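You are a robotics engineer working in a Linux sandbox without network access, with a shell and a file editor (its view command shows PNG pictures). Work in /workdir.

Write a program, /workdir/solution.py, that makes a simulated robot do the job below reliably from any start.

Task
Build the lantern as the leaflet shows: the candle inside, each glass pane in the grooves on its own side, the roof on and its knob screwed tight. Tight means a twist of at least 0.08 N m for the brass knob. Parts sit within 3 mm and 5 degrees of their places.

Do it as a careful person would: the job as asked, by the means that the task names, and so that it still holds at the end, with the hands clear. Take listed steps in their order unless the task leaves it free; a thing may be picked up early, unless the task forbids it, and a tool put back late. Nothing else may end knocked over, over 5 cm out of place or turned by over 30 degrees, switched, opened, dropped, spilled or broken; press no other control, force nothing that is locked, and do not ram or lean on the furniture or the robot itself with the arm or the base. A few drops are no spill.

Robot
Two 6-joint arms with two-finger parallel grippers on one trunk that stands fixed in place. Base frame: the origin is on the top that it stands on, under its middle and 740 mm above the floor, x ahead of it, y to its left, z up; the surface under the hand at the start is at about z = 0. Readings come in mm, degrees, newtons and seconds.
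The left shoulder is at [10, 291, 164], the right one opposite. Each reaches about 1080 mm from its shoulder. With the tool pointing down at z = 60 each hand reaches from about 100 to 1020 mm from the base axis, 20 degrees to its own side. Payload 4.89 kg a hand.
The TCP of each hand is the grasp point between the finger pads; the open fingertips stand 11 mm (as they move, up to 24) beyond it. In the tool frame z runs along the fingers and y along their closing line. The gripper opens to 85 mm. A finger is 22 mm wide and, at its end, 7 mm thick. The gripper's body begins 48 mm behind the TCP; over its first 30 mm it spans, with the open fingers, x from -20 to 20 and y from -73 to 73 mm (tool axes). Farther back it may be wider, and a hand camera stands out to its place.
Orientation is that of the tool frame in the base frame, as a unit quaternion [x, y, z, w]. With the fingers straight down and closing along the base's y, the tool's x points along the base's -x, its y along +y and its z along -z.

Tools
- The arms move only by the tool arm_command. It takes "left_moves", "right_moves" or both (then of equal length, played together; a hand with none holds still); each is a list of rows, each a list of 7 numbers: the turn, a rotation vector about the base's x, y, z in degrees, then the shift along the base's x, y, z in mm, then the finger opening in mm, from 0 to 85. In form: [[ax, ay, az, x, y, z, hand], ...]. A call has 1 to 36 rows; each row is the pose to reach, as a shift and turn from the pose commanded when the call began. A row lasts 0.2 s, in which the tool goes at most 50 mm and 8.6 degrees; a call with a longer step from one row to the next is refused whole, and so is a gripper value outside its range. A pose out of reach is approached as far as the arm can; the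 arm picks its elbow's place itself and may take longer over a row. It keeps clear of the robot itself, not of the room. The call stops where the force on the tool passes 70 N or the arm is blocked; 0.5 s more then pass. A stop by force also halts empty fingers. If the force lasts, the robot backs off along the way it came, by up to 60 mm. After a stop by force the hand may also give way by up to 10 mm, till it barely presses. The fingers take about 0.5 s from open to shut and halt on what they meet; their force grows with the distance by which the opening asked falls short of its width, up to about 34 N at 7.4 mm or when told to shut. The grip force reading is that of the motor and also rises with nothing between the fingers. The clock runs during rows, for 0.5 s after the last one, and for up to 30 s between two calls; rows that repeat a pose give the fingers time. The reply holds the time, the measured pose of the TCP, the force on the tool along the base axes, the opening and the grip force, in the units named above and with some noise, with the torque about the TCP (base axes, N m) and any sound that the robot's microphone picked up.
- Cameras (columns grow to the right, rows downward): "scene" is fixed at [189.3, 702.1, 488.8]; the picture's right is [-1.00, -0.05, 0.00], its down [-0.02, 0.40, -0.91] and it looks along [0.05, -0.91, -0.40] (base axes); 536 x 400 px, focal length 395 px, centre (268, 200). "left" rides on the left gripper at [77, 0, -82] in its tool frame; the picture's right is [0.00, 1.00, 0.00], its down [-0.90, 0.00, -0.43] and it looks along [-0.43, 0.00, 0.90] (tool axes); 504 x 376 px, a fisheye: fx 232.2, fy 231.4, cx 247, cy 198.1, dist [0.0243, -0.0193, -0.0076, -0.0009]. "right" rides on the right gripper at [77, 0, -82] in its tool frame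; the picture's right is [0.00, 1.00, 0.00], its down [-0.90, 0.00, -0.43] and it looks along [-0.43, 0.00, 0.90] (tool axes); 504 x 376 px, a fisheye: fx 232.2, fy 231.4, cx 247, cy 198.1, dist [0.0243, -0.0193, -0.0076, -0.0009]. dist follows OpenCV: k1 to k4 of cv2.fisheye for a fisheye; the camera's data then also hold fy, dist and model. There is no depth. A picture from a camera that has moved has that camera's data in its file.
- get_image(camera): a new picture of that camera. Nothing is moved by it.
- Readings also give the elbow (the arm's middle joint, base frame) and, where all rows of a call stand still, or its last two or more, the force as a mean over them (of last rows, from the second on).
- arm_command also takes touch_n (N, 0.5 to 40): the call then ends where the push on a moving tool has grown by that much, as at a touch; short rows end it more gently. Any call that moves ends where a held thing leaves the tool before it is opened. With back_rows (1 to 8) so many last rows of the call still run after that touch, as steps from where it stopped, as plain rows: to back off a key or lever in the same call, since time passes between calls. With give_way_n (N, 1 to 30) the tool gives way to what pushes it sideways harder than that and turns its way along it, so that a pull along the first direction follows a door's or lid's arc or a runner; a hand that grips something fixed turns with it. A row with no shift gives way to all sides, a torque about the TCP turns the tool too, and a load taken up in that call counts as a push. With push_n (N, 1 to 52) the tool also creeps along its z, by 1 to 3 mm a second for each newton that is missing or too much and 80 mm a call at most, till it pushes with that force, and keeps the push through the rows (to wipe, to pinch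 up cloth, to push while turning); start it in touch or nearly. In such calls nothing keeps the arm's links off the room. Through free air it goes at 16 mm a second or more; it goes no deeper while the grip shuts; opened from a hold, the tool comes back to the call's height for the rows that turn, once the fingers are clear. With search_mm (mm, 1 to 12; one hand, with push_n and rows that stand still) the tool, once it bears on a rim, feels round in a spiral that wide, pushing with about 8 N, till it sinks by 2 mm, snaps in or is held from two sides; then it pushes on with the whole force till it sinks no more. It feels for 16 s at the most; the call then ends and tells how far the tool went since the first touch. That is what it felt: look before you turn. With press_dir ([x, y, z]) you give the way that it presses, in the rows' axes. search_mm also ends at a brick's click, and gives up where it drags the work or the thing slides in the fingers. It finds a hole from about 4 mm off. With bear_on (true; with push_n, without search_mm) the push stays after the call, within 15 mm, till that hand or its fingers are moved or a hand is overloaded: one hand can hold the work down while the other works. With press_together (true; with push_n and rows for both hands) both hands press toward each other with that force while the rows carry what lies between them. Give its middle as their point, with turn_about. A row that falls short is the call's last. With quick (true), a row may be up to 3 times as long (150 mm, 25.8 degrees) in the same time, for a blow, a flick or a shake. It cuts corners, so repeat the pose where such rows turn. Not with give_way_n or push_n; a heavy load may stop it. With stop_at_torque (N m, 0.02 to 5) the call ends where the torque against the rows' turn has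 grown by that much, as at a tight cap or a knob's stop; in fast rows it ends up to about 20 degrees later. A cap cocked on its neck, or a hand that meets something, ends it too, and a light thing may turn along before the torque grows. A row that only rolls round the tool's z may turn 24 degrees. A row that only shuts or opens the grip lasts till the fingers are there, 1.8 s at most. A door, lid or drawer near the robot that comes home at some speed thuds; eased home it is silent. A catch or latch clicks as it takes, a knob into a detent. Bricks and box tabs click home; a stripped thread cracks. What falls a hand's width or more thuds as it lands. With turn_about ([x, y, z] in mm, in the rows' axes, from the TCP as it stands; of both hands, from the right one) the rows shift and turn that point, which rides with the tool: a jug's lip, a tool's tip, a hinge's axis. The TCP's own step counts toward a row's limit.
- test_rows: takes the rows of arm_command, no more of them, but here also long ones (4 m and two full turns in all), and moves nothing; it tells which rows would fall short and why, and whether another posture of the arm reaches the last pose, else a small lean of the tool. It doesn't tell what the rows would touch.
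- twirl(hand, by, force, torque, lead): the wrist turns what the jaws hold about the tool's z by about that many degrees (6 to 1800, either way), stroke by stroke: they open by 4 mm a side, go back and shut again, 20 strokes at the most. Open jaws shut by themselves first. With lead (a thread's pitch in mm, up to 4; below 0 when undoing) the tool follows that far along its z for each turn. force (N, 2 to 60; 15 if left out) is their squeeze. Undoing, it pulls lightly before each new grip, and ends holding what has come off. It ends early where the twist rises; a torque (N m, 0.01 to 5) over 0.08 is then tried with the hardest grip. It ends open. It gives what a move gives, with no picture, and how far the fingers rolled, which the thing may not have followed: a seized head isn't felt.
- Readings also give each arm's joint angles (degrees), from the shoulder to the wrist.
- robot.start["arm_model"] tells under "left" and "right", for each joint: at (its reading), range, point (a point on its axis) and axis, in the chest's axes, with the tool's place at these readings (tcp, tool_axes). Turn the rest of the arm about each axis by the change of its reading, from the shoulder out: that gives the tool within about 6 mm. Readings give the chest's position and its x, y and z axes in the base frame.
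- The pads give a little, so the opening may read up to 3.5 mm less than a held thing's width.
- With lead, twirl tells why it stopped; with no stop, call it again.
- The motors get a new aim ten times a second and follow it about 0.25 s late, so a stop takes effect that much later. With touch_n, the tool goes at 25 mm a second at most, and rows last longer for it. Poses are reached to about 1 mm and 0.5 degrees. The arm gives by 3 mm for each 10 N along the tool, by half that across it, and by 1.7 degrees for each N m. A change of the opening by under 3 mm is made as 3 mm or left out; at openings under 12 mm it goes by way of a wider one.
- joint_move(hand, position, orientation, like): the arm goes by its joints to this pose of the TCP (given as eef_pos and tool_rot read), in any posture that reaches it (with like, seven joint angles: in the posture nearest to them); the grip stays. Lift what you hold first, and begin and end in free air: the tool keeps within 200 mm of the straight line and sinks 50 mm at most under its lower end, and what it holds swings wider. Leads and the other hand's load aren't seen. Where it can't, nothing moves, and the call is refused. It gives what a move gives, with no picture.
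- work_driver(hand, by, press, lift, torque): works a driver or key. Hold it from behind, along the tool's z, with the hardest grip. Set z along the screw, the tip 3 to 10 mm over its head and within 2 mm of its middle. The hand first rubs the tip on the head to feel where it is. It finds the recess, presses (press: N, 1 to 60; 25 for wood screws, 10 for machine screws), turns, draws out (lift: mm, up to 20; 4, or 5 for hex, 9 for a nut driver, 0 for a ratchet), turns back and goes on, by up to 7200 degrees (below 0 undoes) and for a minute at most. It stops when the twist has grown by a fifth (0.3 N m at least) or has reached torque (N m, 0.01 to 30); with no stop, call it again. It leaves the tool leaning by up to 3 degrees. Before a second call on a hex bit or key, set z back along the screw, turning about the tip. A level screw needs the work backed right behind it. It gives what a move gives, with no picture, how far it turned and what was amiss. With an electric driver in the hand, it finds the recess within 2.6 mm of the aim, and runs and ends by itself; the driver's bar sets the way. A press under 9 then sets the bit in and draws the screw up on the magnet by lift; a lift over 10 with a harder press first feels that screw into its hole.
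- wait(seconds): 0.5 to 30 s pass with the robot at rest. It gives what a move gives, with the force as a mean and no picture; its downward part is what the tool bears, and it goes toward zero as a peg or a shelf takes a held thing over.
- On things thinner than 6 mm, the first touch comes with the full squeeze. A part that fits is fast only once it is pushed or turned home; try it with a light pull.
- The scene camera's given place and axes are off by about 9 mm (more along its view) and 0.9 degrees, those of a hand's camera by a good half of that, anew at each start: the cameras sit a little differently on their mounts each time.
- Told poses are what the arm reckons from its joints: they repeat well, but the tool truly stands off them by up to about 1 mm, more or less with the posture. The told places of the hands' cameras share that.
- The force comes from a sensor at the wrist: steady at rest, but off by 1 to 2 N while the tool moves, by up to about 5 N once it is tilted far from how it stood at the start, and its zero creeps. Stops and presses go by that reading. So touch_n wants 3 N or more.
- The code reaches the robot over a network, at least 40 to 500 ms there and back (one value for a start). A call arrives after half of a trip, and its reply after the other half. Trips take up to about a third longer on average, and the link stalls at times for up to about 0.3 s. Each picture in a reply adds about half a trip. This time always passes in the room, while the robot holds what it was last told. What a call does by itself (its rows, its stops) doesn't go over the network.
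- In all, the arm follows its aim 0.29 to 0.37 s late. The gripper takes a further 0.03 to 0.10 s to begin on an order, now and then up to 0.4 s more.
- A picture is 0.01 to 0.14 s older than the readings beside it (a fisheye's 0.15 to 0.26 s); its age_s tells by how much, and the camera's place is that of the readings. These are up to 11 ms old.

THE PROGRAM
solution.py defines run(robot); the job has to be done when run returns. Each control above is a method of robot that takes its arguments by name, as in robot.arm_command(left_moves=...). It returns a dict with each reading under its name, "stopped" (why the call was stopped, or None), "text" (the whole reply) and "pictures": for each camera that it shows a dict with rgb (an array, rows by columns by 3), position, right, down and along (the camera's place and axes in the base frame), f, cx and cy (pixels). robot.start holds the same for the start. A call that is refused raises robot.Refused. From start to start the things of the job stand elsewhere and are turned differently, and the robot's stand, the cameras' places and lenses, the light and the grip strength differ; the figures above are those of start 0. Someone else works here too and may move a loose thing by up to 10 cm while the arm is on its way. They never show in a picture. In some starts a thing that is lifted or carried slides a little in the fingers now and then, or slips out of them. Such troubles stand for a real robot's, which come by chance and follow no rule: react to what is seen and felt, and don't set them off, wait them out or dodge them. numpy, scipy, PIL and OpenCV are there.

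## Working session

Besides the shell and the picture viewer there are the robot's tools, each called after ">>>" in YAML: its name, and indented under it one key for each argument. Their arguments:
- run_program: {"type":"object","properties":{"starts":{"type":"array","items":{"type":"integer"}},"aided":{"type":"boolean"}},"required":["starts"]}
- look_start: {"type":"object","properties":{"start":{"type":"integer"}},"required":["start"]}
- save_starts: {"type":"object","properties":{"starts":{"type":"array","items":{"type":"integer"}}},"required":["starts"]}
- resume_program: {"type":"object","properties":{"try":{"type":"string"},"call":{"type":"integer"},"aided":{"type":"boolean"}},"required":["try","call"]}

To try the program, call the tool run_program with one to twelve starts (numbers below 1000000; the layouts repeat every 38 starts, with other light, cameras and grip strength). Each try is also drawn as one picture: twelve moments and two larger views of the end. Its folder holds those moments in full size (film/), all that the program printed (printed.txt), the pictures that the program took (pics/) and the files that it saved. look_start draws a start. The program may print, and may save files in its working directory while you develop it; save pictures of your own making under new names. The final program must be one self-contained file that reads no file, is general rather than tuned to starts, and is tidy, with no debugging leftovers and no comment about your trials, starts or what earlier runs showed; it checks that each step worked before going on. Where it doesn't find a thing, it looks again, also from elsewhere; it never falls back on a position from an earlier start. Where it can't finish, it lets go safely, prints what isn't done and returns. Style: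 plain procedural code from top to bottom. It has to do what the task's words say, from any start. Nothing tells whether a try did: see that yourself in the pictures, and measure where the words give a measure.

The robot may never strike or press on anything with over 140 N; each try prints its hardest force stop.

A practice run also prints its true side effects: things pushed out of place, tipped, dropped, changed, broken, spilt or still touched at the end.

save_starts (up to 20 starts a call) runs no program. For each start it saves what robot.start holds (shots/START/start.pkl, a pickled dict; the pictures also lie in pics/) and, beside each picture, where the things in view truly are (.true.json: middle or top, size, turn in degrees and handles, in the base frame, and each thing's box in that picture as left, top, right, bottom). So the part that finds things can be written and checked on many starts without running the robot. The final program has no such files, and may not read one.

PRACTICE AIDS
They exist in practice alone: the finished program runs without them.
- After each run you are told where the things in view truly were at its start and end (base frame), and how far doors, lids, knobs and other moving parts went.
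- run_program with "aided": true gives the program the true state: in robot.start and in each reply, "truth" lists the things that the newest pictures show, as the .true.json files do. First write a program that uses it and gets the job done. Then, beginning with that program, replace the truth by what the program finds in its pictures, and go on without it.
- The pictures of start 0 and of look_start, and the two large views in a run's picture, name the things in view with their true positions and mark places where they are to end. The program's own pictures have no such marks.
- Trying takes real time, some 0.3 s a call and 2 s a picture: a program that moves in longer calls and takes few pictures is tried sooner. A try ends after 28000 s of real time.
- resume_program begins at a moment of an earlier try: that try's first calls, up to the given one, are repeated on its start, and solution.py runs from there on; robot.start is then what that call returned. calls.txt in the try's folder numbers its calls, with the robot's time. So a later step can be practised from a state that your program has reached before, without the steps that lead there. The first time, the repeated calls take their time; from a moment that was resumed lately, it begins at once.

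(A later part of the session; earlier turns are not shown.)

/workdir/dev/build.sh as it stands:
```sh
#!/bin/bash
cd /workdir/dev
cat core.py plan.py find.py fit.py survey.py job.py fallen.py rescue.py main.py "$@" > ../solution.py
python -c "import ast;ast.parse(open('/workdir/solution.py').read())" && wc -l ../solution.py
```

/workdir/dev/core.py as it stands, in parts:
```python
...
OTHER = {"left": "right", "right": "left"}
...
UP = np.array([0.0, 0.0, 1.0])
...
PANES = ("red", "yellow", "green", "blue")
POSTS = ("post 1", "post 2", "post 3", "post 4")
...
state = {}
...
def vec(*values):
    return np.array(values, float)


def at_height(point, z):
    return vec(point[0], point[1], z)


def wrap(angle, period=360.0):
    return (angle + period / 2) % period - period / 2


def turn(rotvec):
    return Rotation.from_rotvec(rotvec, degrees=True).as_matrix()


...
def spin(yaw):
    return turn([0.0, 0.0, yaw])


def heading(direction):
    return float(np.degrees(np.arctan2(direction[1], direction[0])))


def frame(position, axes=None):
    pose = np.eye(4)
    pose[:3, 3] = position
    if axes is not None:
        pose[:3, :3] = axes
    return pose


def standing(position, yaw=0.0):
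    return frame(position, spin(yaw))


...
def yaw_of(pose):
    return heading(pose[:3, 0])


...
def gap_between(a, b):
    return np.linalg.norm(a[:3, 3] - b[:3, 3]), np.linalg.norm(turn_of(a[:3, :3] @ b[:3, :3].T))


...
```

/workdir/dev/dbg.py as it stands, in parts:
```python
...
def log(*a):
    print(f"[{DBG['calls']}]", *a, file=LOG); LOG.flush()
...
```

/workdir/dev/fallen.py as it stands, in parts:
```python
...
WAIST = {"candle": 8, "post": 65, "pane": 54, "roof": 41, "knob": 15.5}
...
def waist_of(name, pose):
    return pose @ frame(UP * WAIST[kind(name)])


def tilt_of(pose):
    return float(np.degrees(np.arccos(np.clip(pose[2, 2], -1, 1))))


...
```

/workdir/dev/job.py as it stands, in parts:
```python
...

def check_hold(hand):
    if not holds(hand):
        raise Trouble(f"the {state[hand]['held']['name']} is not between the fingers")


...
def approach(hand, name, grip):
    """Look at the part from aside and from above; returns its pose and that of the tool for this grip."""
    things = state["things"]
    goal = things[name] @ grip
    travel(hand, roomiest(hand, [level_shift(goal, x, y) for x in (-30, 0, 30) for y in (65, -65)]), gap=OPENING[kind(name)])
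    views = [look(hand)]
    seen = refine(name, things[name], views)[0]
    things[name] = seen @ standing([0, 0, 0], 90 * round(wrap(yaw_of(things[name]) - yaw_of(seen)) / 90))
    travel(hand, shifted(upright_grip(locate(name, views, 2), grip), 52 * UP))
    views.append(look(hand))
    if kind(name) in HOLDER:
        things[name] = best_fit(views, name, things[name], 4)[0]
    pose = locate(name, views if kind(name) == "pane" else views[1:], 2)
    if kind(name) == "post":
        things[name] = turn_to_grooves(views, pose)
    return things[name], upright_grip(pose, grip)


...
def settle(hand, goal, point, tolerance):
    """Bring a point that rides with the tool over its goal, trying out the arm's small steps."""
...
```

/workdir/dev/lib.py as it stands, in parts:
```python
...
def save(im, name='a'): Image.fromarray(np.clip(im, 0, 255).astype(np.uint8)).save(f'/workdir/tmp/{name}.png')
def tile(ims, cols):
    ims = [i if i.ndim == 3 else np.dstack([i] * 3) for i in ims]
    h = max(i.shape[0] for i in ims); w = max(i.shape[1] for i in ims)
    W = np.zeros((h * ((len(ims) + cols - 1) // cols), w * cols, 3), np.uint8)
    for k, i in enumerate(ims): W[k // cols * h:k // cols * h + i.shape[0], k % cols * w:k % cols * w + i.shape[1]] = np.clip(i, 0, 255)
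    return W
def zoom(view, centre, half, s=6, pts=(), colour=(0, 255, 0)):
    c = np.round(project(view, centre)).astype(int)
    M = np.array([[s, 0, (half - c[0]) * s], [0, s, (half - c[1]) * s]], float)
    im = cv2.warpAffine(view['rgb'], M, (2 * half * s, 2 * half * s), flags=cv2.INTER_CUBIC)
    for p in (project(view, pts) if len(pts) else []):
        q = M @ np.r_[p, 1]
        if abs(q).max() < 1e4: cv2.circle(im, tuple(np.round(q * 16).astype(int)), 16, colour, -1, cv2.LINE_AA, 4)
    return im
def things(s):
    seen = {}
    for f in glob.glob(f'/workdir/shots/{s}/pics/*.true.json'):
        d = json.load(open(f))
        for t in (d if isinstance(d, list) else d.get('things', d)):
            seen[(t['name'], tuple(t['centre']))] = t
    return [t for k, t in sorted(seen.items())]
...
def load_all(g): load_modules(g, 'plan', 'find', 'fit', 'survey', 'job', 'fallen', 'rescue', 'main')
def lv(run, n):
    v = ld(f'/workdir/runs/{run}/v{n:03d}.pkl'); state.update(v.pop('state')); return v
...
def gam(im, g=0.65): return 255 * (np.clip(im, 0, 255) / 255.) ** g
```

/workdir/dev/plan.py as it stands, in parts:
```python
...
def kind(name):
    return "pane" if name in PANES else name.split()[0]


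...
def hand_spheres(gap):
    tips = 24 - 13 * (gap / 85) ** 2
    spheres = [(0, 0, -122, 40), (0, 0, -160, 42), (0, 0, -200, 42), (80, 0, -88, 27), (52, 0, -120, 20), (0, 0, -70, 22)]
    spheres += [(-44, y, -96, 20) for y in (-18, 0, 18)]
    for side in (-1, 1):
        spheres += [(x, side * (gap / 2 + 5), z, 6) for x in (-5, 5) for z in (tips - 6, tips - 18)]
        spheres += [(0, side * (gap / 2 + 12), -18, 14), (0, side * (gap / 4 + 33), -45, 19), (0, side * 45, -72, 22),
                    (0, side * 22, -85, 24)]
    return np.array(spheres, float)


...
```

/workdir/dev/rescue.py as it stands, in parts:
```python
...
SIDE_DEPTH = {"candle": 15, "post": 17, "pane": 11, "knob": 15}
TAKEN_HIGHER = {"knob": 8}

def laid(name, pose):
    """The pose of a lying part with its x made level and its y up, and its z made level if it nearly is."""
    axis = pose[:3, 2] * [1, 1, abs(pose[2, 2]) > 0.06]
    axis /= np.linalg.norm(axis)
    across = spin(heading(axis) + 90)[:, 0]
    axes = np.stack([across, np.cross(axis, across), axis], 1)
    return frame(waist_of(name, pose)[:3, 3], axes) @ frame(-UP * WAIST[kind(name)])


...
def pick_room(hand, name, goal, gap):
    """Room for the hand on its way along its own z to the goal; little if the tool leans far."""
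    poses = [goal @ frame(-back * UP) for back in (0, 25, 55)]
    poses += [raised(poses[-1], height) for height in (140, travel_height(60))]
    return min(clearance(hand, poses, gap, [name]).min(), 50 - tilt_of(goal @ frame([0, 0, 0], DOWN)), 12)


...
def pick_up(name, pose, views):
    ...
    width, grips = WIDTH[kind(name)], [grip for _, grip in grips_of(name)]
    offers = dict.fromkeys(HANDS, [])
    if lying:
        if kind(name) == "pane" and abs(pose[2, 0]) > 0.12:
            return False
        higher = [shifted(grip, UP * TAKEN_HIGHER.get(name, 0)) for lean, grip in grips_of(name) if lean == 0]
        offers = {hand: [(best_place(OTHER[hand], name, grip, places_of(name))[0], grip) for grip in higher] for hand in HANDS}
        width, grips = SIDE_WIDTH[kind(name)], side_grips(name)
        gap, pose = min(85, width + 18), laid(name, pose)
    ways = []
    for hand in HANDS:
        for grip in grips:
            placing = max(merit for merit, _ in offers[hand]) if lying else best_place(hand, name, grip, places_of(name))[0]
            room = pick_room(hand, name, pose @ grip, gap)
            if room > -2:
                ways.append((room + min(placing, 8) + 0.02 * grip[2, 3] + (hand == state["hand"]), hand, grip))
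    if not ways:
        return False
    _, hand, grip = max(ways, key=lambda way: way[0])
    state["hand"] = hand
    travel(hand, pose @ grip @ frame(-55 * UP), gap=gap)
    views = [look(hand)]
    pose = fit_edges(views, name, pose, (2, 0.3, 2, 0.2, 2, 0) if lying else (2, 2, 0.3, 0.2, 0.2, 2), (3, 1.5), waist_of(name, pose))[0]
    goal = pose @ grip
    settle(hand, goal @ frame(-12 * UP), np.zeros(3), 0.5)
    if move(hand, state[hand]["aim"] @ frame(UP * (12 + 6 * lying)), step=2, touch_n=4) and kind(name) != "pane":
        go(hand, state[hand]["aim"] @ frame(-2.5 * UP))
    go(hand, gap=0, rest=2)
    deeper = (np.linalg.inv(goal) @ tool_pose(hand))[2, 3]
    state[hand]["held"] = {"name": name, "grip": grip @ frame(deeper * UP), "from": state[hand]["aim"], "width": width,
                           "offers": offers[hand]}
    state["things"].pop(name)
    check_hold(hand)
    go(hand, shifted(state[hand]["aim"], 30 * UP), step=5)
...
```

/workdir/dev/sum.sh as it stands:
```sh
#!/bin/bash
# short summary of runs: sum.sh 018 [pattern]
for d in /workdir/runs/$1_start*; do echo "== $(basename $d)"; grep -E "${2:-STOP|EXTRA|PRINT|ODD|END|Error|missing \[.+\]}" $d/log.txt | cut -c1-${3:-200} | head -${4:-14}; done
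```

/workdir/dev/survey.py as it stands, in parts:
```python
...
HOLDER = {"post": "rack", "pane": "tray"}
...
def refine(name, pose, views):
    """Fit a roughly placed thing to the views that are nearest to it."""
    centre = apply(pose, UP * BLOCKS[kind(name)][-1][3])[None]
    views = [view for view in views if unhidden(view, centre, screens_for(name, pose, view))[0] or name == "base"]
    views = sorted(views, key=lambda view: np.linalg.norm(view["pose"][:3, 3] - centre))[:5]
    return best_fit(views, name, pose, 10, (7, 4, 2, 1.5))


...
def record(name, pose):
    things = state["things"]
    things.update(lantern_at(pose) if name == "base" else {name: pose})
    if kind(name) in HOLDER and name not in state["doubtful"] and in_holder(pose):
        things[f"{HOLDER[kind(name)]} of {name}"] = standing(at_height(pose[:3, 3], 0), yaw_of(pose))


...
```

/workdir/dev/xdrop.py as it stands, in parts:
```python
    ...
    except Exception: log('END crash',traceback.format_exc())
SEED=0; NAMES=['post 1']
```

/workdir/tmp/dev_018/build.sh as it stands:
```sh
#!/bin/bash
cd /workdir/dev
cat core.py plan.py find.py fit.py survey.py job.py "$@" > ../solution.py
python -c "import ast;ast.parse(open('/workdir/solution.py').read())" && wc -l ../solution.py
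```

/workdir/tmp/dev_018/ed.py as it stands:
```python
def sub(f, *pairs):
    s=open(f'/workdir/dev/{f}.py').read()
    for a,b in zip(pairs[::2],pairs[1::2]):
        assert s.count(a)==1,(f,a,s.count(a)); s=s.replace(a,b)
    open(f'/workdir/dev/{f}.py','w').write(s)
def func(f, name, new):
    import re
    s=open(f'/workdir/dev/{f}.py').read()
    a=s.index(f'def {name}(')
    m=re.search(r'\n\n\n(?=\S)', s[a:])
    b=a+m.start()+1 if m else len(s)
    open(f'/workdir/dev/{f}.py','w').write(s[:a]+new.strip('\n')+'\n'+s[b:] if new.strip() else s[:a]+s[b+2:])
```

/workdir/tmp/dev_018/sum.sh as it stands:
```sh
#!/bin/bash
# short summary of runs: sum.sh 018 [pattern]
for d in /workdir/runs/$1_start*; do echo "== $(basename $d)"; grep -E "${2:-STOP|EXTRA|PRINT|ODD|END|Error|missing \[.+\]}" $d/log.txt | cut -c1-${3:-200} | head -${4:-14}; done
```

```bash
cd /workdir/dev; python - <<'E'
from ed import *
sub('plan','''        spheres += [(x, side * (gap / 2 + 5), z, 6) for x in (-5, 5) for z in (tips - 6, tips - 18)]
''','''        spheres += [(x, side * (gap / 2 + 5), tips - 6, 6) for x in (-6, 6)]
        spheres += [(x, side * (gap / 2 + 8), tips - 18, 8) for x in (-4, 4)]
''')
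sub('job','''    things = state["things"]
    goal = things[name] @ grip
''','''    things, on_table = state["things"], not state[OTHER[hand]]["held"]
    goal = things[name] @ grip
''','''    seen = refine(name, things[name], views)[0]
    things[name] = seen @ standing([0, 0, 0], 90 * round(wrap(yaw_of(things[name]) - yaw_of(seen)) / 90))
''','''    if on_table:
        seen = refine(name, things[name], views)[0]
        things[name] = seen @ standing([0, 0, 0], 90 * round(wrap(yaw_of(things[name]) - yaw_of(seen)) / 90))
''','''    if kind(name) in HOLDER:
        things[name] = best_fit''','''    if on_table and kind(name) in HOLDER:
        things[name] = best_fit''')
sub('rescue','TAKEN_HIGHER =','RESTING = {"candle": 19, "post": 8, "pane": 1.5, "roof": 0, "knob": 12.8}\nTAKEN_HIGHER =',
'''    axis = pose[:3, 2] * [1, 1, abs(pose[2, 2]) > 0.06]
    axis /= np.linalg.norm(axis)
    across = spin(heading(axis) + 90)[:, 0]
    axes = np.stack([across, np.cross(axis, across), axis], 1)
    return frame(waist_of(name, pose)[:3, 3], axes) @ frame(-UP * WAIST[kind(name)])
''','''    middle, slope = waist_of(name, pose)[:3, 3], 90 - tilt_of(pose)
    if abs(slope) < 4 and middle[2] < RESTING[kind(name)] + 7:
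        middle, slope = at_height(middle, RESTING[kind(name)]), 0
    return frame(middle, spin(heading(pose[:3, 2]) + 90) @ turn([90 - slope, 0, 0])) @ frame(-UP * WAIST[kind(name)])
''','''its y up, and its z made level if it nearly is."""''','''its y up, and flat on the table if it nearly is."""''',
'for back in (0, 25, 55)]','for back in (3, 25, 55)]',
'min(85, width + 18)','min(85, width + 12)',
'''            if room > -2:
''','''            if room > 1.5 and all(gap_between(pose @ grip, failed)[0] > 8 for failed in state["failed grips"]):
''','''    goal = pose @ grip
    settle(''','''    goal = pose @ grip
    state["failed grips"].append(goal)
    settle(''','''step=5)
    check_hold(hand)
    return True''','''step=5)
    check_hold(hand)
    state["failed grips"].clear()
    return True''')
sub('xdrop',"SEED=0; NAMES=['post 1']","SEED=1; NAMES=[*POSTS,*PANES]")
E
./build.sh dbg.py xdrop.py
```

```text
1769 ../solution.py
```

>>> run_program:
  starts: [10,19,22,31]
  aided: true

```text
start 10: the program ran to its end; ended at 2142 s after 1283 calls; force stops 0; side effects: lantern green was dropped, not set down; lantern yellow was dropped, not set down; lantern red was dropped, not set down; lantern blue was dropped, not set down; picture: runs/033_start10/film.png
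truly, at the start (base frame, mm): lantern base middle [262.0, 1.0, 15.0], turned -101.0 degrees; grooved post middle [350.0, -159.0, 71.0], turned 110.0 degrees; grooved post middle [367.0, -204.0, 71.0], turned -160.0 degrees; grooved post middle [383.0, -249.0, 71.0], turned 110.0 degrees; grooved post middle [400.0, -294.0, 71.0], turned -160.0 degrees; battery candle middle [380.0, 26.0, 17.0], turned 0.0 degrees; glass pane middle [188.0, 261.0, 60.0], turned -110.0 degrees; glass pane middle [386.0, 303.0, 60.0], turned -95.0 degrees; glass pane middle [227.0, 368.0, 60.0], turned -110.0 degrees; glass pane middle [378.0, 189.0, 60.0], turned -95.0 degrees; copper roof middle [232.0, -245.0, 32.0], turned 93.0 degrees; brass knob middle [403.0, -45.0, 13.0], turned 6.0 degrees; lantern leaflet middle [578.0, 129.0, 133.0], turned -94.0 degrees; post holder middle [375.0, -227.0, 11.0], turned -70.0 degrees; pane holder middle [382.0, 246.0, 10.0], turned -95.0 degrees; pane holder middle [206.0, 315.0, 10.0], turned -110.0 degrees
truly, at the end (base frame, mm): lantern base middle [261.0, 2.0, 15.0], turned -101.0 degrees; grooved post middle [297.0, -51.0, 69.0], turned 79.0 degrees; grooved post middle [208.0, -34.0, 69.0], turned -11.0 degrees; grooved post middle [314.0, 37.0, 69.0], turned 168.0 degrees; grooved post middle [226.0, 54.0, 69.0], turned -101.0 degrees; battery candle middle [262.0, 2.0, 39.0], turned 19.0 degrees; glass pane middle [305.0, -7.0, 76.0], turned -101.0 degrees; glass pane middle [269.0, 46.0, 76.0], turned -11.0 degrees; glass pane middle [217.0, 10.0, 76.0], turned -100.0 degrees; glass pane middle [327.0, 15.0, 40.0], turned -16.0 degrees; copper roof middle [232.0, -245.0, 32.0], turned 93.0 degrees; brass knob middle [403.0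, -45.0, 13.0], turned 6.0 degrees; lantern leaflet middle [578.0, 129.0, 133.0], turned -94.0 degrees; pane holder middle [378.0, 246.0, 10.0], turned -96.0 degrees; post holder middle [375.0, -227.0, 11.0], turned -70.0 degrees

start 19: the program ran to its end; ended at 855 s after 411 calls; force stops 0; side effects: lantern post3 is still touched; picture: runs/033_start19/film.png
truly, at the start (base frame, mm): lantern base middle [107.0, 167.0, 15.0], turned -1.0 degrees; grooved post middle [324.0, -86.0, 71.0], turned 93.0 degrees; grooved post middle [326.0, -134.0, 71.0], turned -177.0 degrees; grooved post middle [328.0, -182.0, 71.0], turned 93.0 degrees; grooved post middle [331.0, -230.0, 71.0], turned -177.0 degrees; battery candle middle [252.0, 33.0, 17.0], turned 168.0 degrees; glass pane middle [229.0, 267.0, 60.0], turned -89.0 degrees; glass pane middle [348.0, 316.0, 60.0], turned -95.0 degrees; glass pane middle [228.0, 381.0, 60.0], turned -89.0 degrees; glass pane middle [341.0, 202.0, 60.0], turned -95.0 degrees; copper roof middle [88.0, -167.0, 32.0], turned -143.0 degrees; brass knob middle [211.0, 91.0, 13.0], turned 77.0 degrees; lantern leaflet middle [536.0, 75.0, 133.0], turned -82.0 degrees; post holder middle [327.0, -158.0, 11.0], turned -87.0 degrees; pane holder middle [344.0, 259.0, 10.0], turned -95.0 degrees; pane holder middle [227.0, 324.0, 10.0], turned -89.0 degrees
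truly, at the end (base frame, mm): lantern base middle [107.0, 167.0, 15.0], turned -1.0 degrees; grooved post middle [324.0, -86.0, 71.0], turned 92.0 degrees; grooved post middle [153.0, 211.0, 69.0], turned 179.0 degrees; grooved post middle [403.0, -14.0, 367.0], turned 150.0 degrees; grooved post middle [330.0, -230.0, 71.0], turned -178.0 degrees; battery candle middle [107.0, 166.0, 39.0], turned -162.0 degrees; glass pane middle [229.0, 267.0, 60.0], turned -89.0 degrees; glass pane middle [348.0, 316.0, 60.0], turned -95.0 degrees; glass pane middle [228.0, 381.0, 60.0], turned -89.0 degrees; glass pane middle [341.0, 202.0, 60.0], turned -95.0 degrees; copper roof middle [88.0, -167.0, 32.0], turned -143.0 degrees; brass knob middle [211.0, 91.0, 13.0], turned 77.0 degrees; lantern leaflet middle [536.0, 75.0, 133.0], turned -82.0 degrees; post holder middle [327.0, -158.0, 11.0], turned -88.0 degrees; pane holder middle [344.0, 259.0, 10.0], turned -95.0 degrees

start 22: the program ran to its end; ended at 1892 s after 866 calls; force stops 0; side effects: none; picture: runs/033_start22/film.png
truly, at the start (base frame, mm): lantern base middle [197.0, 63.0, 15.0], turned 173.0 degrees; grooved post middle [387.0, -119.0, 71.0], turned 99.0 degrees; grooved post middle [395.0, -166.0, 71.0], turned -171.0 degrees; grooved post middle [403.0, -213.0, 71.0], turned 99.0 degrees; grooved post middle [410.0, -261.0, 71.0], turned -171.0 degrees; battery candle middle [384.0, 13.0, 17.0], turned -100.0 degrees; glass pane middle [262.0, 214.0, 60.0], turned -74.0 degrees; glass pane middle [349.0, 253.0, 60.0], turned -91.0 degrees; glass pane middle [231.0, 323.0, 60.0], turned -74.0 degrees; glass pane middle [351.0, 139.0, 60.0], turned -91.0 degrees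; copper roof middle [217.0, -110.0, 32.0], turned -171.0 degrees; brass knob middle [485.0, 245.0, 13.0], turned 125.0 degrees; lantern leaflet middle [611.0, -10.0, 133.0], turned -92.0 degrees; post holder middle [399.0, -190.0, 11.0], turned -81.0 degrees; pane holder middle [350.0, 196.0, 10.0], turned -91.0 degrees; pane holder middle [245.0, 268.0, 10.0], turned -74.0 degrees
truly, at the end (base frame, mm): lantern base middle [181.0, 73.0, 15.0], turned -175.0 degrees; grooved post middle [222.0, 121.0, 69.0], turned -175.0 degrees; grooved post middle [132.0, 114.0, 69.0], turned -85.0 degrees; grooved post middle [229.0, 31.0, 69.0], turned 95.0 degrees; grooved post middle [385.0, -224.0, 87.0], turned -170.0 degrees; battery candle middle [181.0, 72.0, 39.0], turned -65.0 degrees; glass pane middle [181.0, 164.0, 15.0], turned -68.0 degrees; glass pane middle [349.0, 253.0, 60.0], turned -91.0 degrees; glass pane middle [237.0, 327.0, 60.0], turned -70.0 degrees; glass pane middle [351.0, 139.0, 60.0], turned -91.0 degrees; copper roof middle [217.0, -110.0, 32.0], turned -171.0 degrees; brass knob middle [485.0, 245.0, 13.0], turned 125.0 degrees; pane holder middle [254.0, 272.0, 10.0], turned -70.0 degrees; pane holder middle [350.0, 196.0, 10.0], turned -91.0 degrees

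start 31: the program ran to its end; ended at 1115 s after 639 calls; force stops 0; side effects: lantern post4 is still touched; picture: runs/033_start31/film.png
truly, at the start (base frame, mm): lantern base middle [180.0, 137.0, 15.0], turned 170.0 degrees; grooved post middle [370.0, -81.0, 71.0], turned 106.0 degrees; grooved post middle [382.0, -127.0, 71.0], turned -164.0 degrees; grooved post middle [395.0, -173.0, 71.0], turned 106.0 degrees; grooved post middle [408.0, -220.0, 71.0], turned -164.0 degrees; battery candle middle [251.0, -18.0, 17.0], turned -118.0 degrees; glass pane middle [248.0, 314.0, 60.0], turned -89.0 degrees; glass pane middle [382.0, 392.0, 60.0], turned -112.0 degrees; glass pane middle [246.0, 428.0, 60.0], turned -89.0 degrees; glass pane middle [341.0, 285.0, 60.0], turned -112.0 degrees; copper roof middle [169.0, -218.0, 32.0], turned 24.0 degrees; brass knob middle [370.0, 193.0, 13.0], turned -44.0 degrees; pane holder middle [362.0, 338.0, 10.0], turned -112.0 degrees; lantern leaflet middle [626.0, 25.0, 133.0], turned -102.0 degrees; pane holder middle [246.0, 371.0, 10.0], turned -89.0 degrees; post holder middle [389.0, -150.0, 11.0], turned -74.0 degrees
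truly, at the end (base frame, mm): lantern base middle [179.0, 136.0, 15.0], turned 170.0 degrees; grooved post middle [368.0, -81.0, 71.0], turned 106.0 degrees; grooved post middle [127.0, 100.0, 69.0], turned -9.0 degrees; grooved post middle [216.0, 84.0, 69.0], turned 80.0 degrees; grooved post middle [401.0, -13.0, 391.0], turned 60.0 degrees; battery candle middle [179.0, 136.0, 39.0], turned -98.0 degrees; glass pane middle [248.0, 314.0, 60.0], turned -89.0 degrees; glass pane middle [382.0, 392.0, 60.0], turned -112.0 degrees; glass pane middle [246.0, 428.0, 60.0], turned -89.0 degrees; glass pane middle [341.0, 285.0, 60.0], turned -112.0 degrees; copper roof middle [169.0, -218.0, 32.0], turned 24.0 degrees; brass knob middle [370.0, 193.0, 13.0], turned -44.0 degrees; lantern leaflet middle [626.0, 25.0, 133.0], turned -102.0 degrees; post holder middle [388.0, -150.0, 11.0], turned -74.0 degrees
```

```bash
cd /workdir; dev/sum.sh 033 "PRINT|RESULT|DRAG|STOP arm|crash|Error|  top|PICK" 150 40
```

```text
== 033_start10
[173]   top [-0.03  0.22  0.05 -0.06  0.02]
[173] PICK post 1 tilt 91.1
[237] RESULT post 1 True 0
[321] RESULT post 2 True 0
[411] RESULT post 3 True 0
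[486]   top [1.44 0.82 0.44 0.   0.  ]
[486] PICK post 4 tilt 90.9
[538] RESULT post 4 True 0
[611]   top [0.86 0.85 0.85 0.86 0.86]
[611] PICK red tilt 90.2
[664] RESULT red True 0
[739]   top [-0.86 -0.86 -0.85 -0.86 -0.86]
[739] PICK yellow tilt 90.2
[739] DRAG yellow
[746] PRINT At the yellow: the yellow had to be drawn into the open
[801]   top [-0.86 -0.85 -0.85 -0.85 -0.85]
[801] PICK yellow tilt 89.9
[801] DRAG yellow
[808] PRINT At the yellow: the yellow had to be drawn into the open
[865]   top [0.86 0.86 0.85 0.85 0.86]
[865] PICK yellow tilt 90.3
[914] RESULT yellow True 2
[987]   top [0.86 0.86 0.86 0.78 0.86]
[987] PICK green tilt 78.3
[1046] RESULT green True 0
[1100] PRINT At the blue: the blue is not to be seen
[1137] PRINT At the blue: no arm can get at the blue
[1172] PRINT At the blue: the blue is not to be seen
[1209] PRINT At the blue: the blue is not to be seen
[1246] PRINT At the blue: the blue is not to be seen
[1283] PRINT At the blue: the blue is not to be seen
[1283] RESULT blue False 6
== 033_start19
[189] RESULT post 1 True 0
[263]   top [0.48 0.47 0.52 0.76 1.04]
[263] PICK post 2 tilt 87.4
[282] PRINT At the post 2: the post 2 is not where it was
[311] PRINT At the post 2: the post 2 is not where it was
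[336] PRINT At the post 2: the post 2 is not where it was
[361] PRINT At the post 2: the post 2 is not where it was
[386] PRINT At the post 2: the post 2 is not where it was
[411] PRINT At the post 2: the post 2 is not where it was
[411] RESULT post 2 False 6
== 033_start22
[194] RESULT post 1 True 0
[287] RESULT post 2 True 0
[340] RESULT post 3 True 0
[413]   top [-1.55 -1.16 -1.14 -1.12 -1.45]
[413] PICK post 4 tilt 90.1
[472] RESULT post 4 True 0
[545]   top [-0.86 -0.86 -0.84 -0.86 -0.86]
[545] PICK red tilt 63.7
[545] DRAG red
[550] PRINT At the red: the red had to be drawn into the open
[605]   top [0.86 0.86 0.86 0.85 0.86]
[605] PICK red tilt 84.5
[605] DRAG red
[610] PRINT At the red: the red had to be drawn into the open
[668]   top [-0.86 -0.86 -0.86 -0.86 -0.85]
[668] PICK red tilt 85.7
[668] DRAG red
[674] PRINT At the red: the red had to be drawn into the open
[732]   top [-0.86 -0.86 -0.86 -0.86 -0.85]
[732] PICK red tilt 85.8
[732] DRAG red
[738] PRINT At the red: the red had to be drawn into the open
[796]   top [-0.86 -0.86 -0.86 -0.86 -0.85]
[796] PICK red tilt 85.8
[796] DRAG red
[802] PRINT At the red: the red had to be drawn into the open
[860]   top [-0.86 -0.86 -0.86 -0.86 -0.85]
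[860] PICK red tilt 85.8
[860] DRAG red
[866] PRINT At the red: the red had to be drawn into the open
[866] RESULT red False 6
== 033_start31
[195] PRINT At the post 1: the post 1 is not to be seen in its place
[250]   top [-0.61 -0.5  -0.4  -0.87 -0.93]
[250] PICK post 1 tilt 101.0
[302] RESULT post 1 True 1
[388] RESULT post 2 True 0
[463]   top [-0.02  0.11 -0.16  0.02  0.  ]
[463] PRINT At the post 3: cannot tell the top of the post 3 from its foot
[520]   top [-0.01 -0.02 -0.11 -0.03  0.  ]
[520] PICK post 3 tilt 88.5
[539] PRINT At the post 3: the post 3 is not where it was
[564] PRINT At the post 3: the post 3 is not where it was
[589] PRINT At the post 3: the post 3 is not where it was
[614] PRINT At the post 3: the post 3 is not where it was
[639] PRINT At the post 3: the post 3 is not where it was
[639] RESULT post 3 False 6
```

```bash
cd /workdir; awk '/^\[287\]/,/^\[340\] RESULT/' runs/033_start22/log.txt | grep -v "s4 q" | cut -c1-170 | tail -22; echo; awk '/^\[263\] PICK/,/^\[311\]/' runs/033_start19/log.txt | grep -vE "found|FIND" | cut -c1-200 | head -14;  awk '/^\[520\]/,/^\[564\]/' runs/033_start31/log.txt | grep -vE "found|FIND" | cut -c1-200 | head -14; awk '/^\[1[89]/,/^\[195\] PRINT/' runs/033_start31/log.txt | cut -c1-200 | head -14
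```

```text
[303]   weight 0.5
[305] EXTRA arm_command {'heard': 'thud'}
[305] DROPPED post 3 [316.91 -88.07 274.  ] y-79.67 l[-0.  0.]
[305] STOCK l t638.5 p[316.6, -88.1, 273.5] F[0.6, -0.5, -0.8] T[0.09, 0.08, 0.0] gap 30.4 None
[322]   ODD {'name': 'grooved post', 'centre': [237.0, -242.0, 8.0], 'size': [16.0, 16.0, 130.0], 'yaw': -20.0, 'tilt': 90, 'foot_top_z': [0.0, 16.0]}
[340]   ODD {'name': 'grooved post', 'centre': [237.0, -242.0, 8.0], 'size': [16.0, 16.0, 130.0], 'yaw': -20.0, 'tilt': 90, 'foot_top_z': [0.0, 16.0]}
[340] FIND [62, 63, 64, 65, 66, 67, 68, 69]
[340]   found base score 0.68 moved 1.6 q0.87 [197.34  63.2    0.  ] y82.40 l[0. 0.] | err [0.3 0.2 0. ] yaw -0.6 tilt 0
[340]   found roof score 0.93 moved 3.4 q0.81 [ 217.5  -110.34    0.  ] y8.92 l[0. 0.] | err [ 0.5 -0.3  0. ] yaw -0.1 tilt 0
[340]   found red score 0.52 moved 3.0 q0.71 [261.55 213.79   6.  ] y105.04 l[1.47 0.31] | err [ 0.9  0.1 -0. ] yaw -1.0 tilt 2
[340]   found yellow score 0.66 moved 0.4 q0.61 [347.76 252.33   6.  ] y89.54 l[-1.18  0.  ] | err [-2.4 -0.7 -0. ] yaw 0.5 tilt 2
[340]   found green score 0.63 moved 2.6 q0.82 [230.86 321.7    6.  ] y104.88 l[1.24 0.4 ] | err [ 1.  -0.9 -0. ] yaw -1.1 tilt 2
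[340]   found blue score 0.60 moved 2.9 q0.80 [349.44 138.57   6.  ] y89.54 l[1.53 0.07] | err [-0.1 -0.4 -0. ] yaw 0.5 tilt 2
[340]   found post 4 score 0.88 moved 5.1 q0.98 [ 408.65 -262.      6.  ] y9.60 l[0. 0.] | err [-0.4 -1.   0. ] yaw 0.6 tilt 0
[340]   found post 4 score 0.88 moved 5.5 q0.94 [ 409.06 -262.06    0.  ] y8.91 l[0. 0.] | err [ 0.1 -1.1 -6. ] yaw -0.1 tilt 0
[340]   found post 4 score 0.88 moved 4.8 q0.75 [ 408.33 -262.1    22.  ] y10.02 l[0. 0.] | err [-0.7 -1.1 16. ] yaw 1.0 tilt 0
[340]   found post 3 score 0.55 moved 8.3 q0.29 [301.63 209.95   6.  ] y17.24 l[0. 0.] | err [ 54.6 107.9   2. ] yaw 25.2 tilt 0
[340]   found post 3 score 0.55 moved 8.3 q0.27 [301.42 209.69   0.  ] y17.45 l[0. 0.] | err [ 54.4 107.7  -4. ] yaw 25.4 tilt 0
[340]   found post 3 score 0.55 moved 8.5 q0.27 [301.3  209.31  22.  ] y16.79 l[0. 0.] | err [ 54.3 107.3  18. ] yaw 24.8 tilt 0
[340]   found knob score 0.79 moved 2.6 q0.88 [485.55 244.71   0.  ] y0.00 l[0. 0.] | err [ 0.5 -0.3  0. ] yaw 0.0 tilt 0
[340] missing ['post 3']
[340] RESULT post 3 True 0

[263] PICK post 2 tilt 87.4
[267]   fit post 2 v[58] s2 q[0.4] d[3.13 0.01 1.35] r[ 0.01 -1.27  0.  ] [ 286.71 -123.5    12.37] y-109.52 l[-53.95  19.13] | err [0.5 0.2 7.3] yaw 1.5 tilt 90
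[275]   picked True l t548.8 p[244.2, -108.2, 55.4] F[0.7, -0.5, -0.7] T[0.05, 0.11, 0.0] gap 16.0
[275] HAND OVER l t548.8 p[244.2, -108.2, 55.4] F[0.7, -0.5, -0.7] T[0.05, 0.11, 0.0] gap 16.0 [ 0.   10.99 45.  ] y-90.00 l[  0.  -57.3]
[282]   fit post 2 v[59] s2 q[0.24] d[-1.9  0.7  0. ] r[ 0.    0.   -0.23] [387.51  -6.85 304.75] y59.77 l[-0.31  0.08] | err [-7.8  2.2 -0.2] yaw -0.2 tilt 2
[282] PRINT At the post 2: the post 2 is not where it was
[282] STOCK l t566.1 p[379.3, -0.0, 349.7] F[-0.7, -2.6, 1.0] T[0.06, 0.24, 0.24] gap 16.0 post 2
[301]   ODD {'name': 'grooved post', 'centre': [181.0, -12.0, 312.0], 'size': [16.0, 16.0, 130.0], 'yaw': -2.0, 'tilt': 92, 'foot_top_z': [301.0, 323.0]}
[301]   ODD {'name': 'grooved post', 'centre': [281.0, 268.0, 291.0], 'size': [16.0, 16.0, 130.0], 'yaw': -2.0, 'tilt': 93, 'foot_top_z': [280.0, 302.0]}
[301]   ODD {'name': 'grooved post', 'centre': [411.0, 268.0, 332.0], 'size': [16.0, 16.0, 130.0], 'yaw': -2.0, 'tilt': 93, 'foot_top_z': [321.0, 342.0]}
[301]   ODD {'name': 'grooved post', 'centre': [371.0, 28.0, 329.0], 'size': [16.0, 16.0, 130.0], 'yaw': -1.0, 'tilt': 96, 'foot_top_z': [314.0, 344.0]}
[301] missing ['post 2']
[301] HAND OVER l t597.9 p[349.9, 27.8, 349.7] F[0.0, 0.2, -0.2] T[-0.05, 0.01, 0.0] gap 16.0 [ 0.   10.99 45.  ] y-90.00 l[  0.  -57.3]
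[307]   fit post 2 v[64] s2 q[0.36] d[-3.11 -1.76  0.  ] r[0.   0.   0.37] [388.49  -9.44 305.13] y60.20 l[-0.04  0.18] | err [-9.5  0.8 -0.9] yaw 0.2 tilt 6
[520]   search post 3 [103, 104, 105, 106, 107] [346.2   1.7  15. ] tilt 91.1 | err [1.2 0.7 7. ] yaw 0.5 tilt 90
[520]   fit post 3 v[103, 104, 105, 106, 107] s3 q[0.3  0.46 0.34 0.38 0.51] d[ 0.5  -2.97 -0.71] r[-0.02  0.55 -2.92] [280.73  -5.04  13.81] y96.42 l[57.08  4.77] | err [ 0.5 -0.6  4.1] yaw 1.4 tilt 
[520]   top [-0.01 -0.02 -0.11 -0.03  0.  ]
[520] PICK post 3 tilt 88.5
[524]   fit post 3 v[108] s2 q[0.68] d[-1.31  0.01  1.11] r[ 0.02 -0.11 -0.  ] [409.04   7.     8.01] y-85.33 l[-57.11  -4.66] | err [-0.7  0.7 -0. ] yaw -0.3 tilt 90
[529]   picked True l t887.2 p[384.1, 5.1, 55.9] F[0.4, 0.1, -0.3] T[-0.02, 0.03, -0.02] gap 16.0
[529] HAND OVER l t887.2 p[384.1, 5.1, 55.9] F[0.4, 0.1, -0.3] T[-0.02, 0.03, -0.02] gap 16.0 [-0.  17.9 25. ] y-90.00 l[  0.  -57.3]
[535]   fit post 3 v[109] s2 q[0.52] d[-1.62 -0.05 -0.  ] r[-0.    0.   -0.69] [394.14 -10.34 324.95] y59.41 l[ 0.02 -0.26] | err [-0.8 -0.6 -0.1] yaw -0.6 tilt 180
[539]   fit post 3 v[110] s2 q[0.3] d[ 0.59 -0.04  0.  ] r[0.  0.  0.5] [394.47  -9.85 324.95] y59.90 l[ 0.02 -0.26] | err [-0.5 -0.1 -0. ] yaw -0.1 tilt 180
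[539] PRINT At the post 3: the post 3 is not where it was
[539] STOCK l t907.4 p[379.4, -0.1, 350.0] F[-2.1, -1.7, 0.4] T[0.05, 0.08, 0.4] gap 16.0 post 3
[558]   ODD {'name': 'grooved post', 'centre': [294.0, -67.0, 313.0], 'size': [16.0, 16.0, 130.0], 'yaw': 90.0, 'tilt': 90, 'foot_top_z': [304.0, 321.0]}
[558]   ODD {'name': 'grooved post', 'centre': [394.0, 213.0, 289.0], 'size': [16.0, 16.0, 130.0], 'yaw': 90.0, 'tilt': 87, 'foot_top_z': [277.0, 301.0]}
[558]   ODD {'name': 'grooved post', 'centre': [524.0, 213.0, 326.0], 'size': [16.0, 16.0, 130.0], 'yaw': 90.0, 'tilt': 84, 'foot_top_z': [311.0, 341.0]}
[18] cal [-0.34 -1.06  7.92  0.01 -0.32 -0.26  0.3   0.4   0.5  -0.08  0.01 -0.05] 1106
[34] cal [ 4.06  2.1   2.97 -0.06  0.54 -0.03  0.24  0.27 -0.18 -0.25  0.07 -0.  ] 847
[68] FIND [1, 2, 3, 4, 5, 6, 7, 8, 9, 10, 11, 12, 13, 14, 15, 16, 17, 18]
[68]   found base score 0.77 moved 1.3 q1.00 [180.   137.25   0.  ] y80.07 l[0. 0.] | err [-0.   0.3 -0. ] yaw 0.1 tilt 0
[68]   found roof score 0.93 moved 4.0 q0.68 [ 168.54 -217.91    0.  ] y23.44 l[0. 0.] | err [-0.5  0.1  0. ] yaw -0.6 tilt 0
[68]   found red score 0.46 moved 0.9 q0.77 [247.26 315.5    6.  ] y91.57 l[1.16 0.02] | err [ 0.4  1.5 -0. ] yaw 0.6 tilt 2
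[68]   found yellow score 0.40 moved 0.9 q0.64 [379.61 392.78   6.  ] y69.30 l[ 0.73 -0.27] | err [-1.7  0.5 -0. ] yaw 1.3 tilt 2
[68]   found green score 0.31 moved 4.2 q0.77 [243.9  424.82   6.  ] y91.94 l[1.65 0.11] | err [-0.5 -3.1 -0. ] yaw 0.9 tilt 2
[68]   found blue score 0.49 moved 1.8 q0.79 [339.64 285.79   6.  ] y67.95 l[ 1.52 -0.49] | err [ 0.1  0.3 -0. ] yaw -0.0 tilt 2
[68]   found post 4 score 0.85 moved 5.0 q0.85 [ 407.59 -219.46    6.  ] y20.42 l[0. 0.] | err [-0.4  0.5 -0. ] yaw 4.4 tilt 0
[68]   found post 4 score 0.85 moved 4.9 q0.70 [ 407.83 -219.09    0.  ] y22.49 l[0. 0.] | err [-0.2  0.9 -6. ] yaw 6.5 tilt 0
[68]   found post 4 score 0.85 moved 4.6 q0.62 [ 407.35 -219.12   22.  ] y24.77 l[0. 0.] | err [-0.6  0.9 16. ] yaw 8.8 tilt 0
[68]   found post 3 score 0.83 moved 3.3 q0.71 [369.13 -80.93   6.  ] y14.38 l[0. 0.] | err [-0.9  0.1 -0. ] yaw -1.6 tilt 0
[68]   found post 3 score 0.83 moved 3.4 q0.59 [369.31 -80.91   0.  ] y15.78 l[0. 0.] | err [-0.7  0.1 -6. ] yaw -0.2 tilt 0
```

```bash
cd /workdir/dev; grep -h "fit post.*s3" ../runs/033_start10/log.txt ../runs/033_start31/log.txt | cut -c1-60; cat > t.py <<'E'
from lib import *
load_all(globals())
ims=[gam(lv('033_start10',i)['rgb']) for i in (37,39,40)]+[gam(lv('033_start31',i)['rgb']) for i in (104,106,107)]
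save(tile(ims,3))
E
python t.py
```

```text
[173]   fit post 1 v[36, 37, 38, 39, 40] s3 q[0.1  0.4  0.45
[486]   fit post 4 v[95, 96, 97, 98, 99] s3 q[0.17 0.55 0.71
[250]   fit post 1 v[50, 51, 52, 53, 54] s3 q[0.3  0.38 0.36
[463]   fit post 3 v[90, 91, 92, 93, 94] s3 q[0.19 0.18 0.29
[520]   fit post 3 v[103, 104, 105, 106, 107] s3 q[0.3  0.46
```

View /workdir/tmp/a.png

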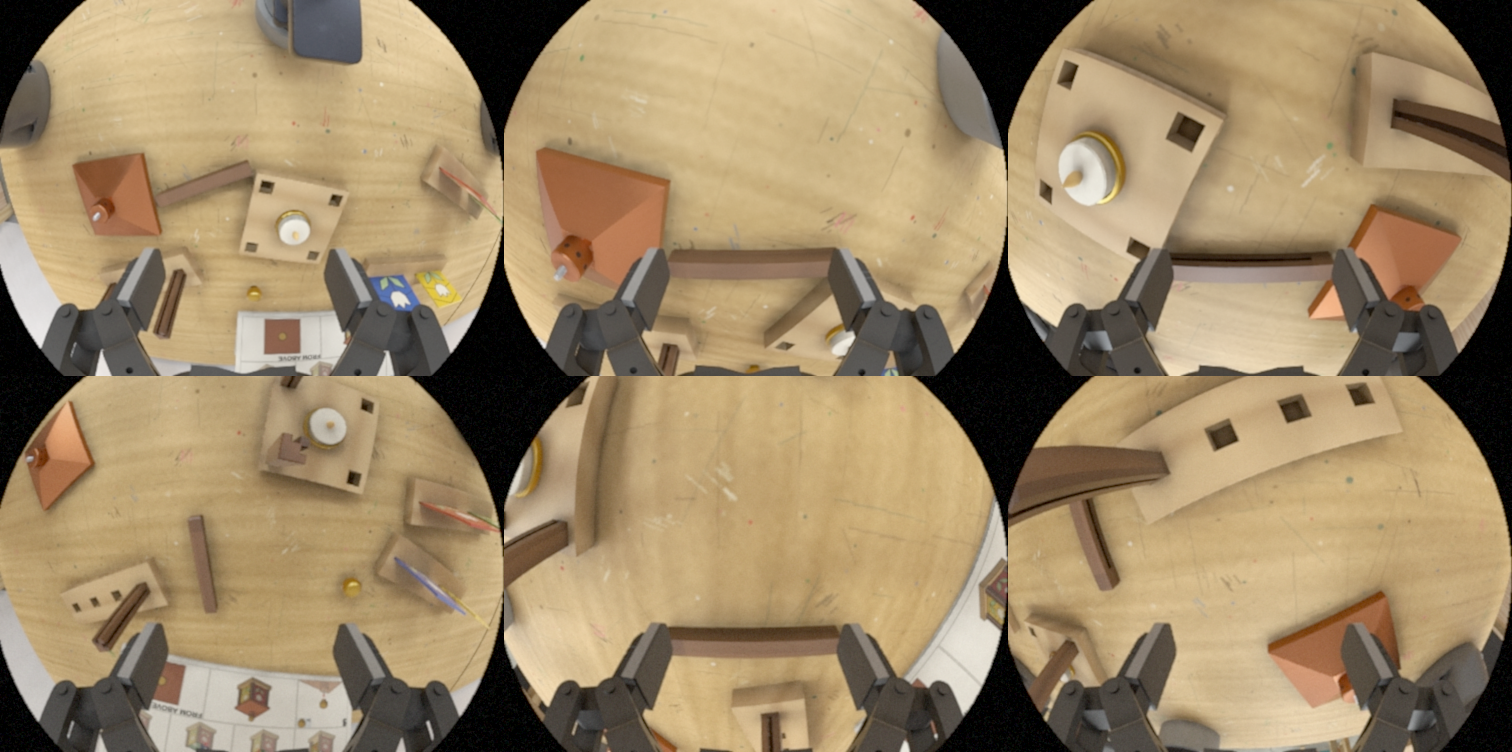

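```bash
cd /workdir/dev; grep -hE "fit (red|blue).*s3|SPOT (red|blue)|dragged|ODD.*pane" ../runs/033_start22/log.txt | cut -c1-230 | head -16; grep -hE "SPOT blue|found blue|ODD.*pane" ../runs/033_start10/log.txt | tail -12 | cut -c1-200 | head -6; grep -h FIND ../runs/033_start10/log.txt | tail -6 | head -1; cat > t.py <<'E'
from lib import *
import re,ast
load_all(globals())
L=open('/workdir/runs/033_start22/log.txt').read()
ids=[ast.literal_eval(m)[1] for m in re.findall(r'fit red v(\[.*?\]) s3',L)]
ims=[gam(zoom(lv('033_start22',i),vec(200,140,20),110,2)) for i in ids[:4]]
L=open('/workdir/runs/033_start10/log.txt').read()
ids=ast.literal_eval(re.findall(r'FIND (\[.*\])',L)[-6])
ims+=[gam(zoom(lv('033_start10',i),vec(327,15,40),73,3)) for i in ids[0:1]+ids[2:5]]
save(tile(ims,4))
E
python t.py
```

```text
[507]   ODD {'name': 'glass pane', 'centre': [198.0, 154.0, 25.0], 'size': [82.0, 3.0, 108.0], 'yaw': -59.0, 'tilt': 64, 'foot_top_z': [-1.0, 50.0]}
[525]   ODD {'name': 'glass pane', 'centre': [198.0, 154.0, 25.0], 'size': [82.0, 3.0, 108.0], 'yaw': -59.0, 'tilt': 64, 'foot_top_z': [-1.0, 50.0]}
[525] SPOT red [204. 160.  14.] yaw 0 score 0.79
[545]   fit red v[106, 107, 108, 109, 110] s3 q[0.71 0.85 0.88 0.73 0.74] d[-0.74 -3.6   1.41] r[-1.56  0.59  1.02] [155.33 128.93  48.77] y120.21 l[44.42 25.83] | err [-0.8 -0.7 -0.1] yaw -0.8 tilt 64
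[550]   dragged l t1165.7 p[155.3, 170.8, 81.0] F[1.0, 0.9, -0.5] T[-0.1, 0.16, 0.0] gap 0.0
[567]   ODD {'name': 'glass pane', 'centre': [186.0, 160.0, 16.0], 'size': [82.0, 3.0, 108.0], 'yaw': -64.0, 'tilt': 85, 'foot_top_z': [0.0, 32.0]}
[585]   ODD {'name': 'glass pane', 'centre': [186.0, 160.0, 16.0], 'size': [82.0, 3.0, 108.0], 'yaw': -64.0, 'tilt': 85, 'foot_top_z': [0.0, 32.0]}
[585] SPOT red [200. 168.  14.] yaw 0 score 0.69
[605]   fit red v[119, 120, 121, 122, 123] s3 q[0.74 0.84 0.8  0.77 0.76] d[-0.55 -1.26 -0.62] r[ 0.33  0.38 -1.1 ] [235.61 183.02  11.37] y-63.93 l[-51.79 -23.89] | err [0.8 0.5 0.5] yaw 0.1 tilt 85
[610]   dragged r t1298.2 p[144.8, 177.4, 79.0] F[-0.6, -1.0, 0.2] T[0.11, -0.08, 0.0] gap 0.0
[627]   ODD {'name': 'glass pane', 'centre': [182.0, 163.0, 16.0], 'size': [82.0, 3.0, 108.0], 'yaw': -67.0, 'tilt': 86, 'foot_top_z': [0.0, 31.0]}
[645]   ODD {'name': 'glass pane', 'centre': [182.0, 163.0, 16.0], 'size': [82.0, 3.0, 108.0], 'yaw': -67.0, 'tilt': 86, 'foot_top_z': [0.0, 31.0]}
[645] SPOT red [200. 164.  14.] yaw 0 score 0.68
[668]   fit red v[132, 133, 134, 135, 136] s3 q[0.78 0.82 0.77 0.82 0.76] d[ 0.01 -1.43  1.14] r[-0.12  0.44  1.38] [132.73 142.9   20.21] y112.86 l[53.06 21.19] | err [ 0.7 -0.1  0.2] yaw -0.1 tilt 86
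[674]   dragged r t1447.0 p[140.6, 180.0, 76.5] F[-1.2, -1.5, -0.5] T[0.19, -0.16, 0.03] gap 0.0
[691]   ODD {'name': 'glass pane', 'centre': [181.0, 163.0, 15.0], 'size': [82.0, 3.0, 108.0], 'yaw': -67.0, 'tilt': 86, 'foot_top_z': [0.0, 31.0]}
[1172]   ODD {'name': 'glass pane', 'centre': [327.0, 15.0, 40.0], 'size': [82.0, 3.0, 108.0], 'yaw': -16.0, 'tilt': 90, 'foot_top_z': [0.0, 81.0]}
[1172]   found blue score 0.27 moved 2.1 q0.16 [334.69  26.35   6.  ] y88.56 l[-0.88  0.01] | err [ 6.9 11.4 20. ] yaw 14.6 tilt 90
[1172] SPOT blue [356. -24.  14.] yaw 0 score 0.21
[1191]   ODD {'name': 'glass pane', 'centre': [327.0, 15.0, 40.0], 'size': [82.0, 3.0, 108.0], 'yaw': -16.0, 'tilt': 90, 'foot_top_z': [0.0, 81.0]}
[1209]   ODD {'name': 'glass pane', 'centre': [327.0, 15.0, 40.0], 'size': [82.0, 3.0, 108.0], 'yaw': -16.0, 'tilt': 90, 'foot_top_z': [0.0, 81.0]}
[1209] SPOT blue [304.   4.  14.] yaw 0 score 0.22
[1100] FIND [205, 206, 207, 208, 209, 210, 211, 212]
```

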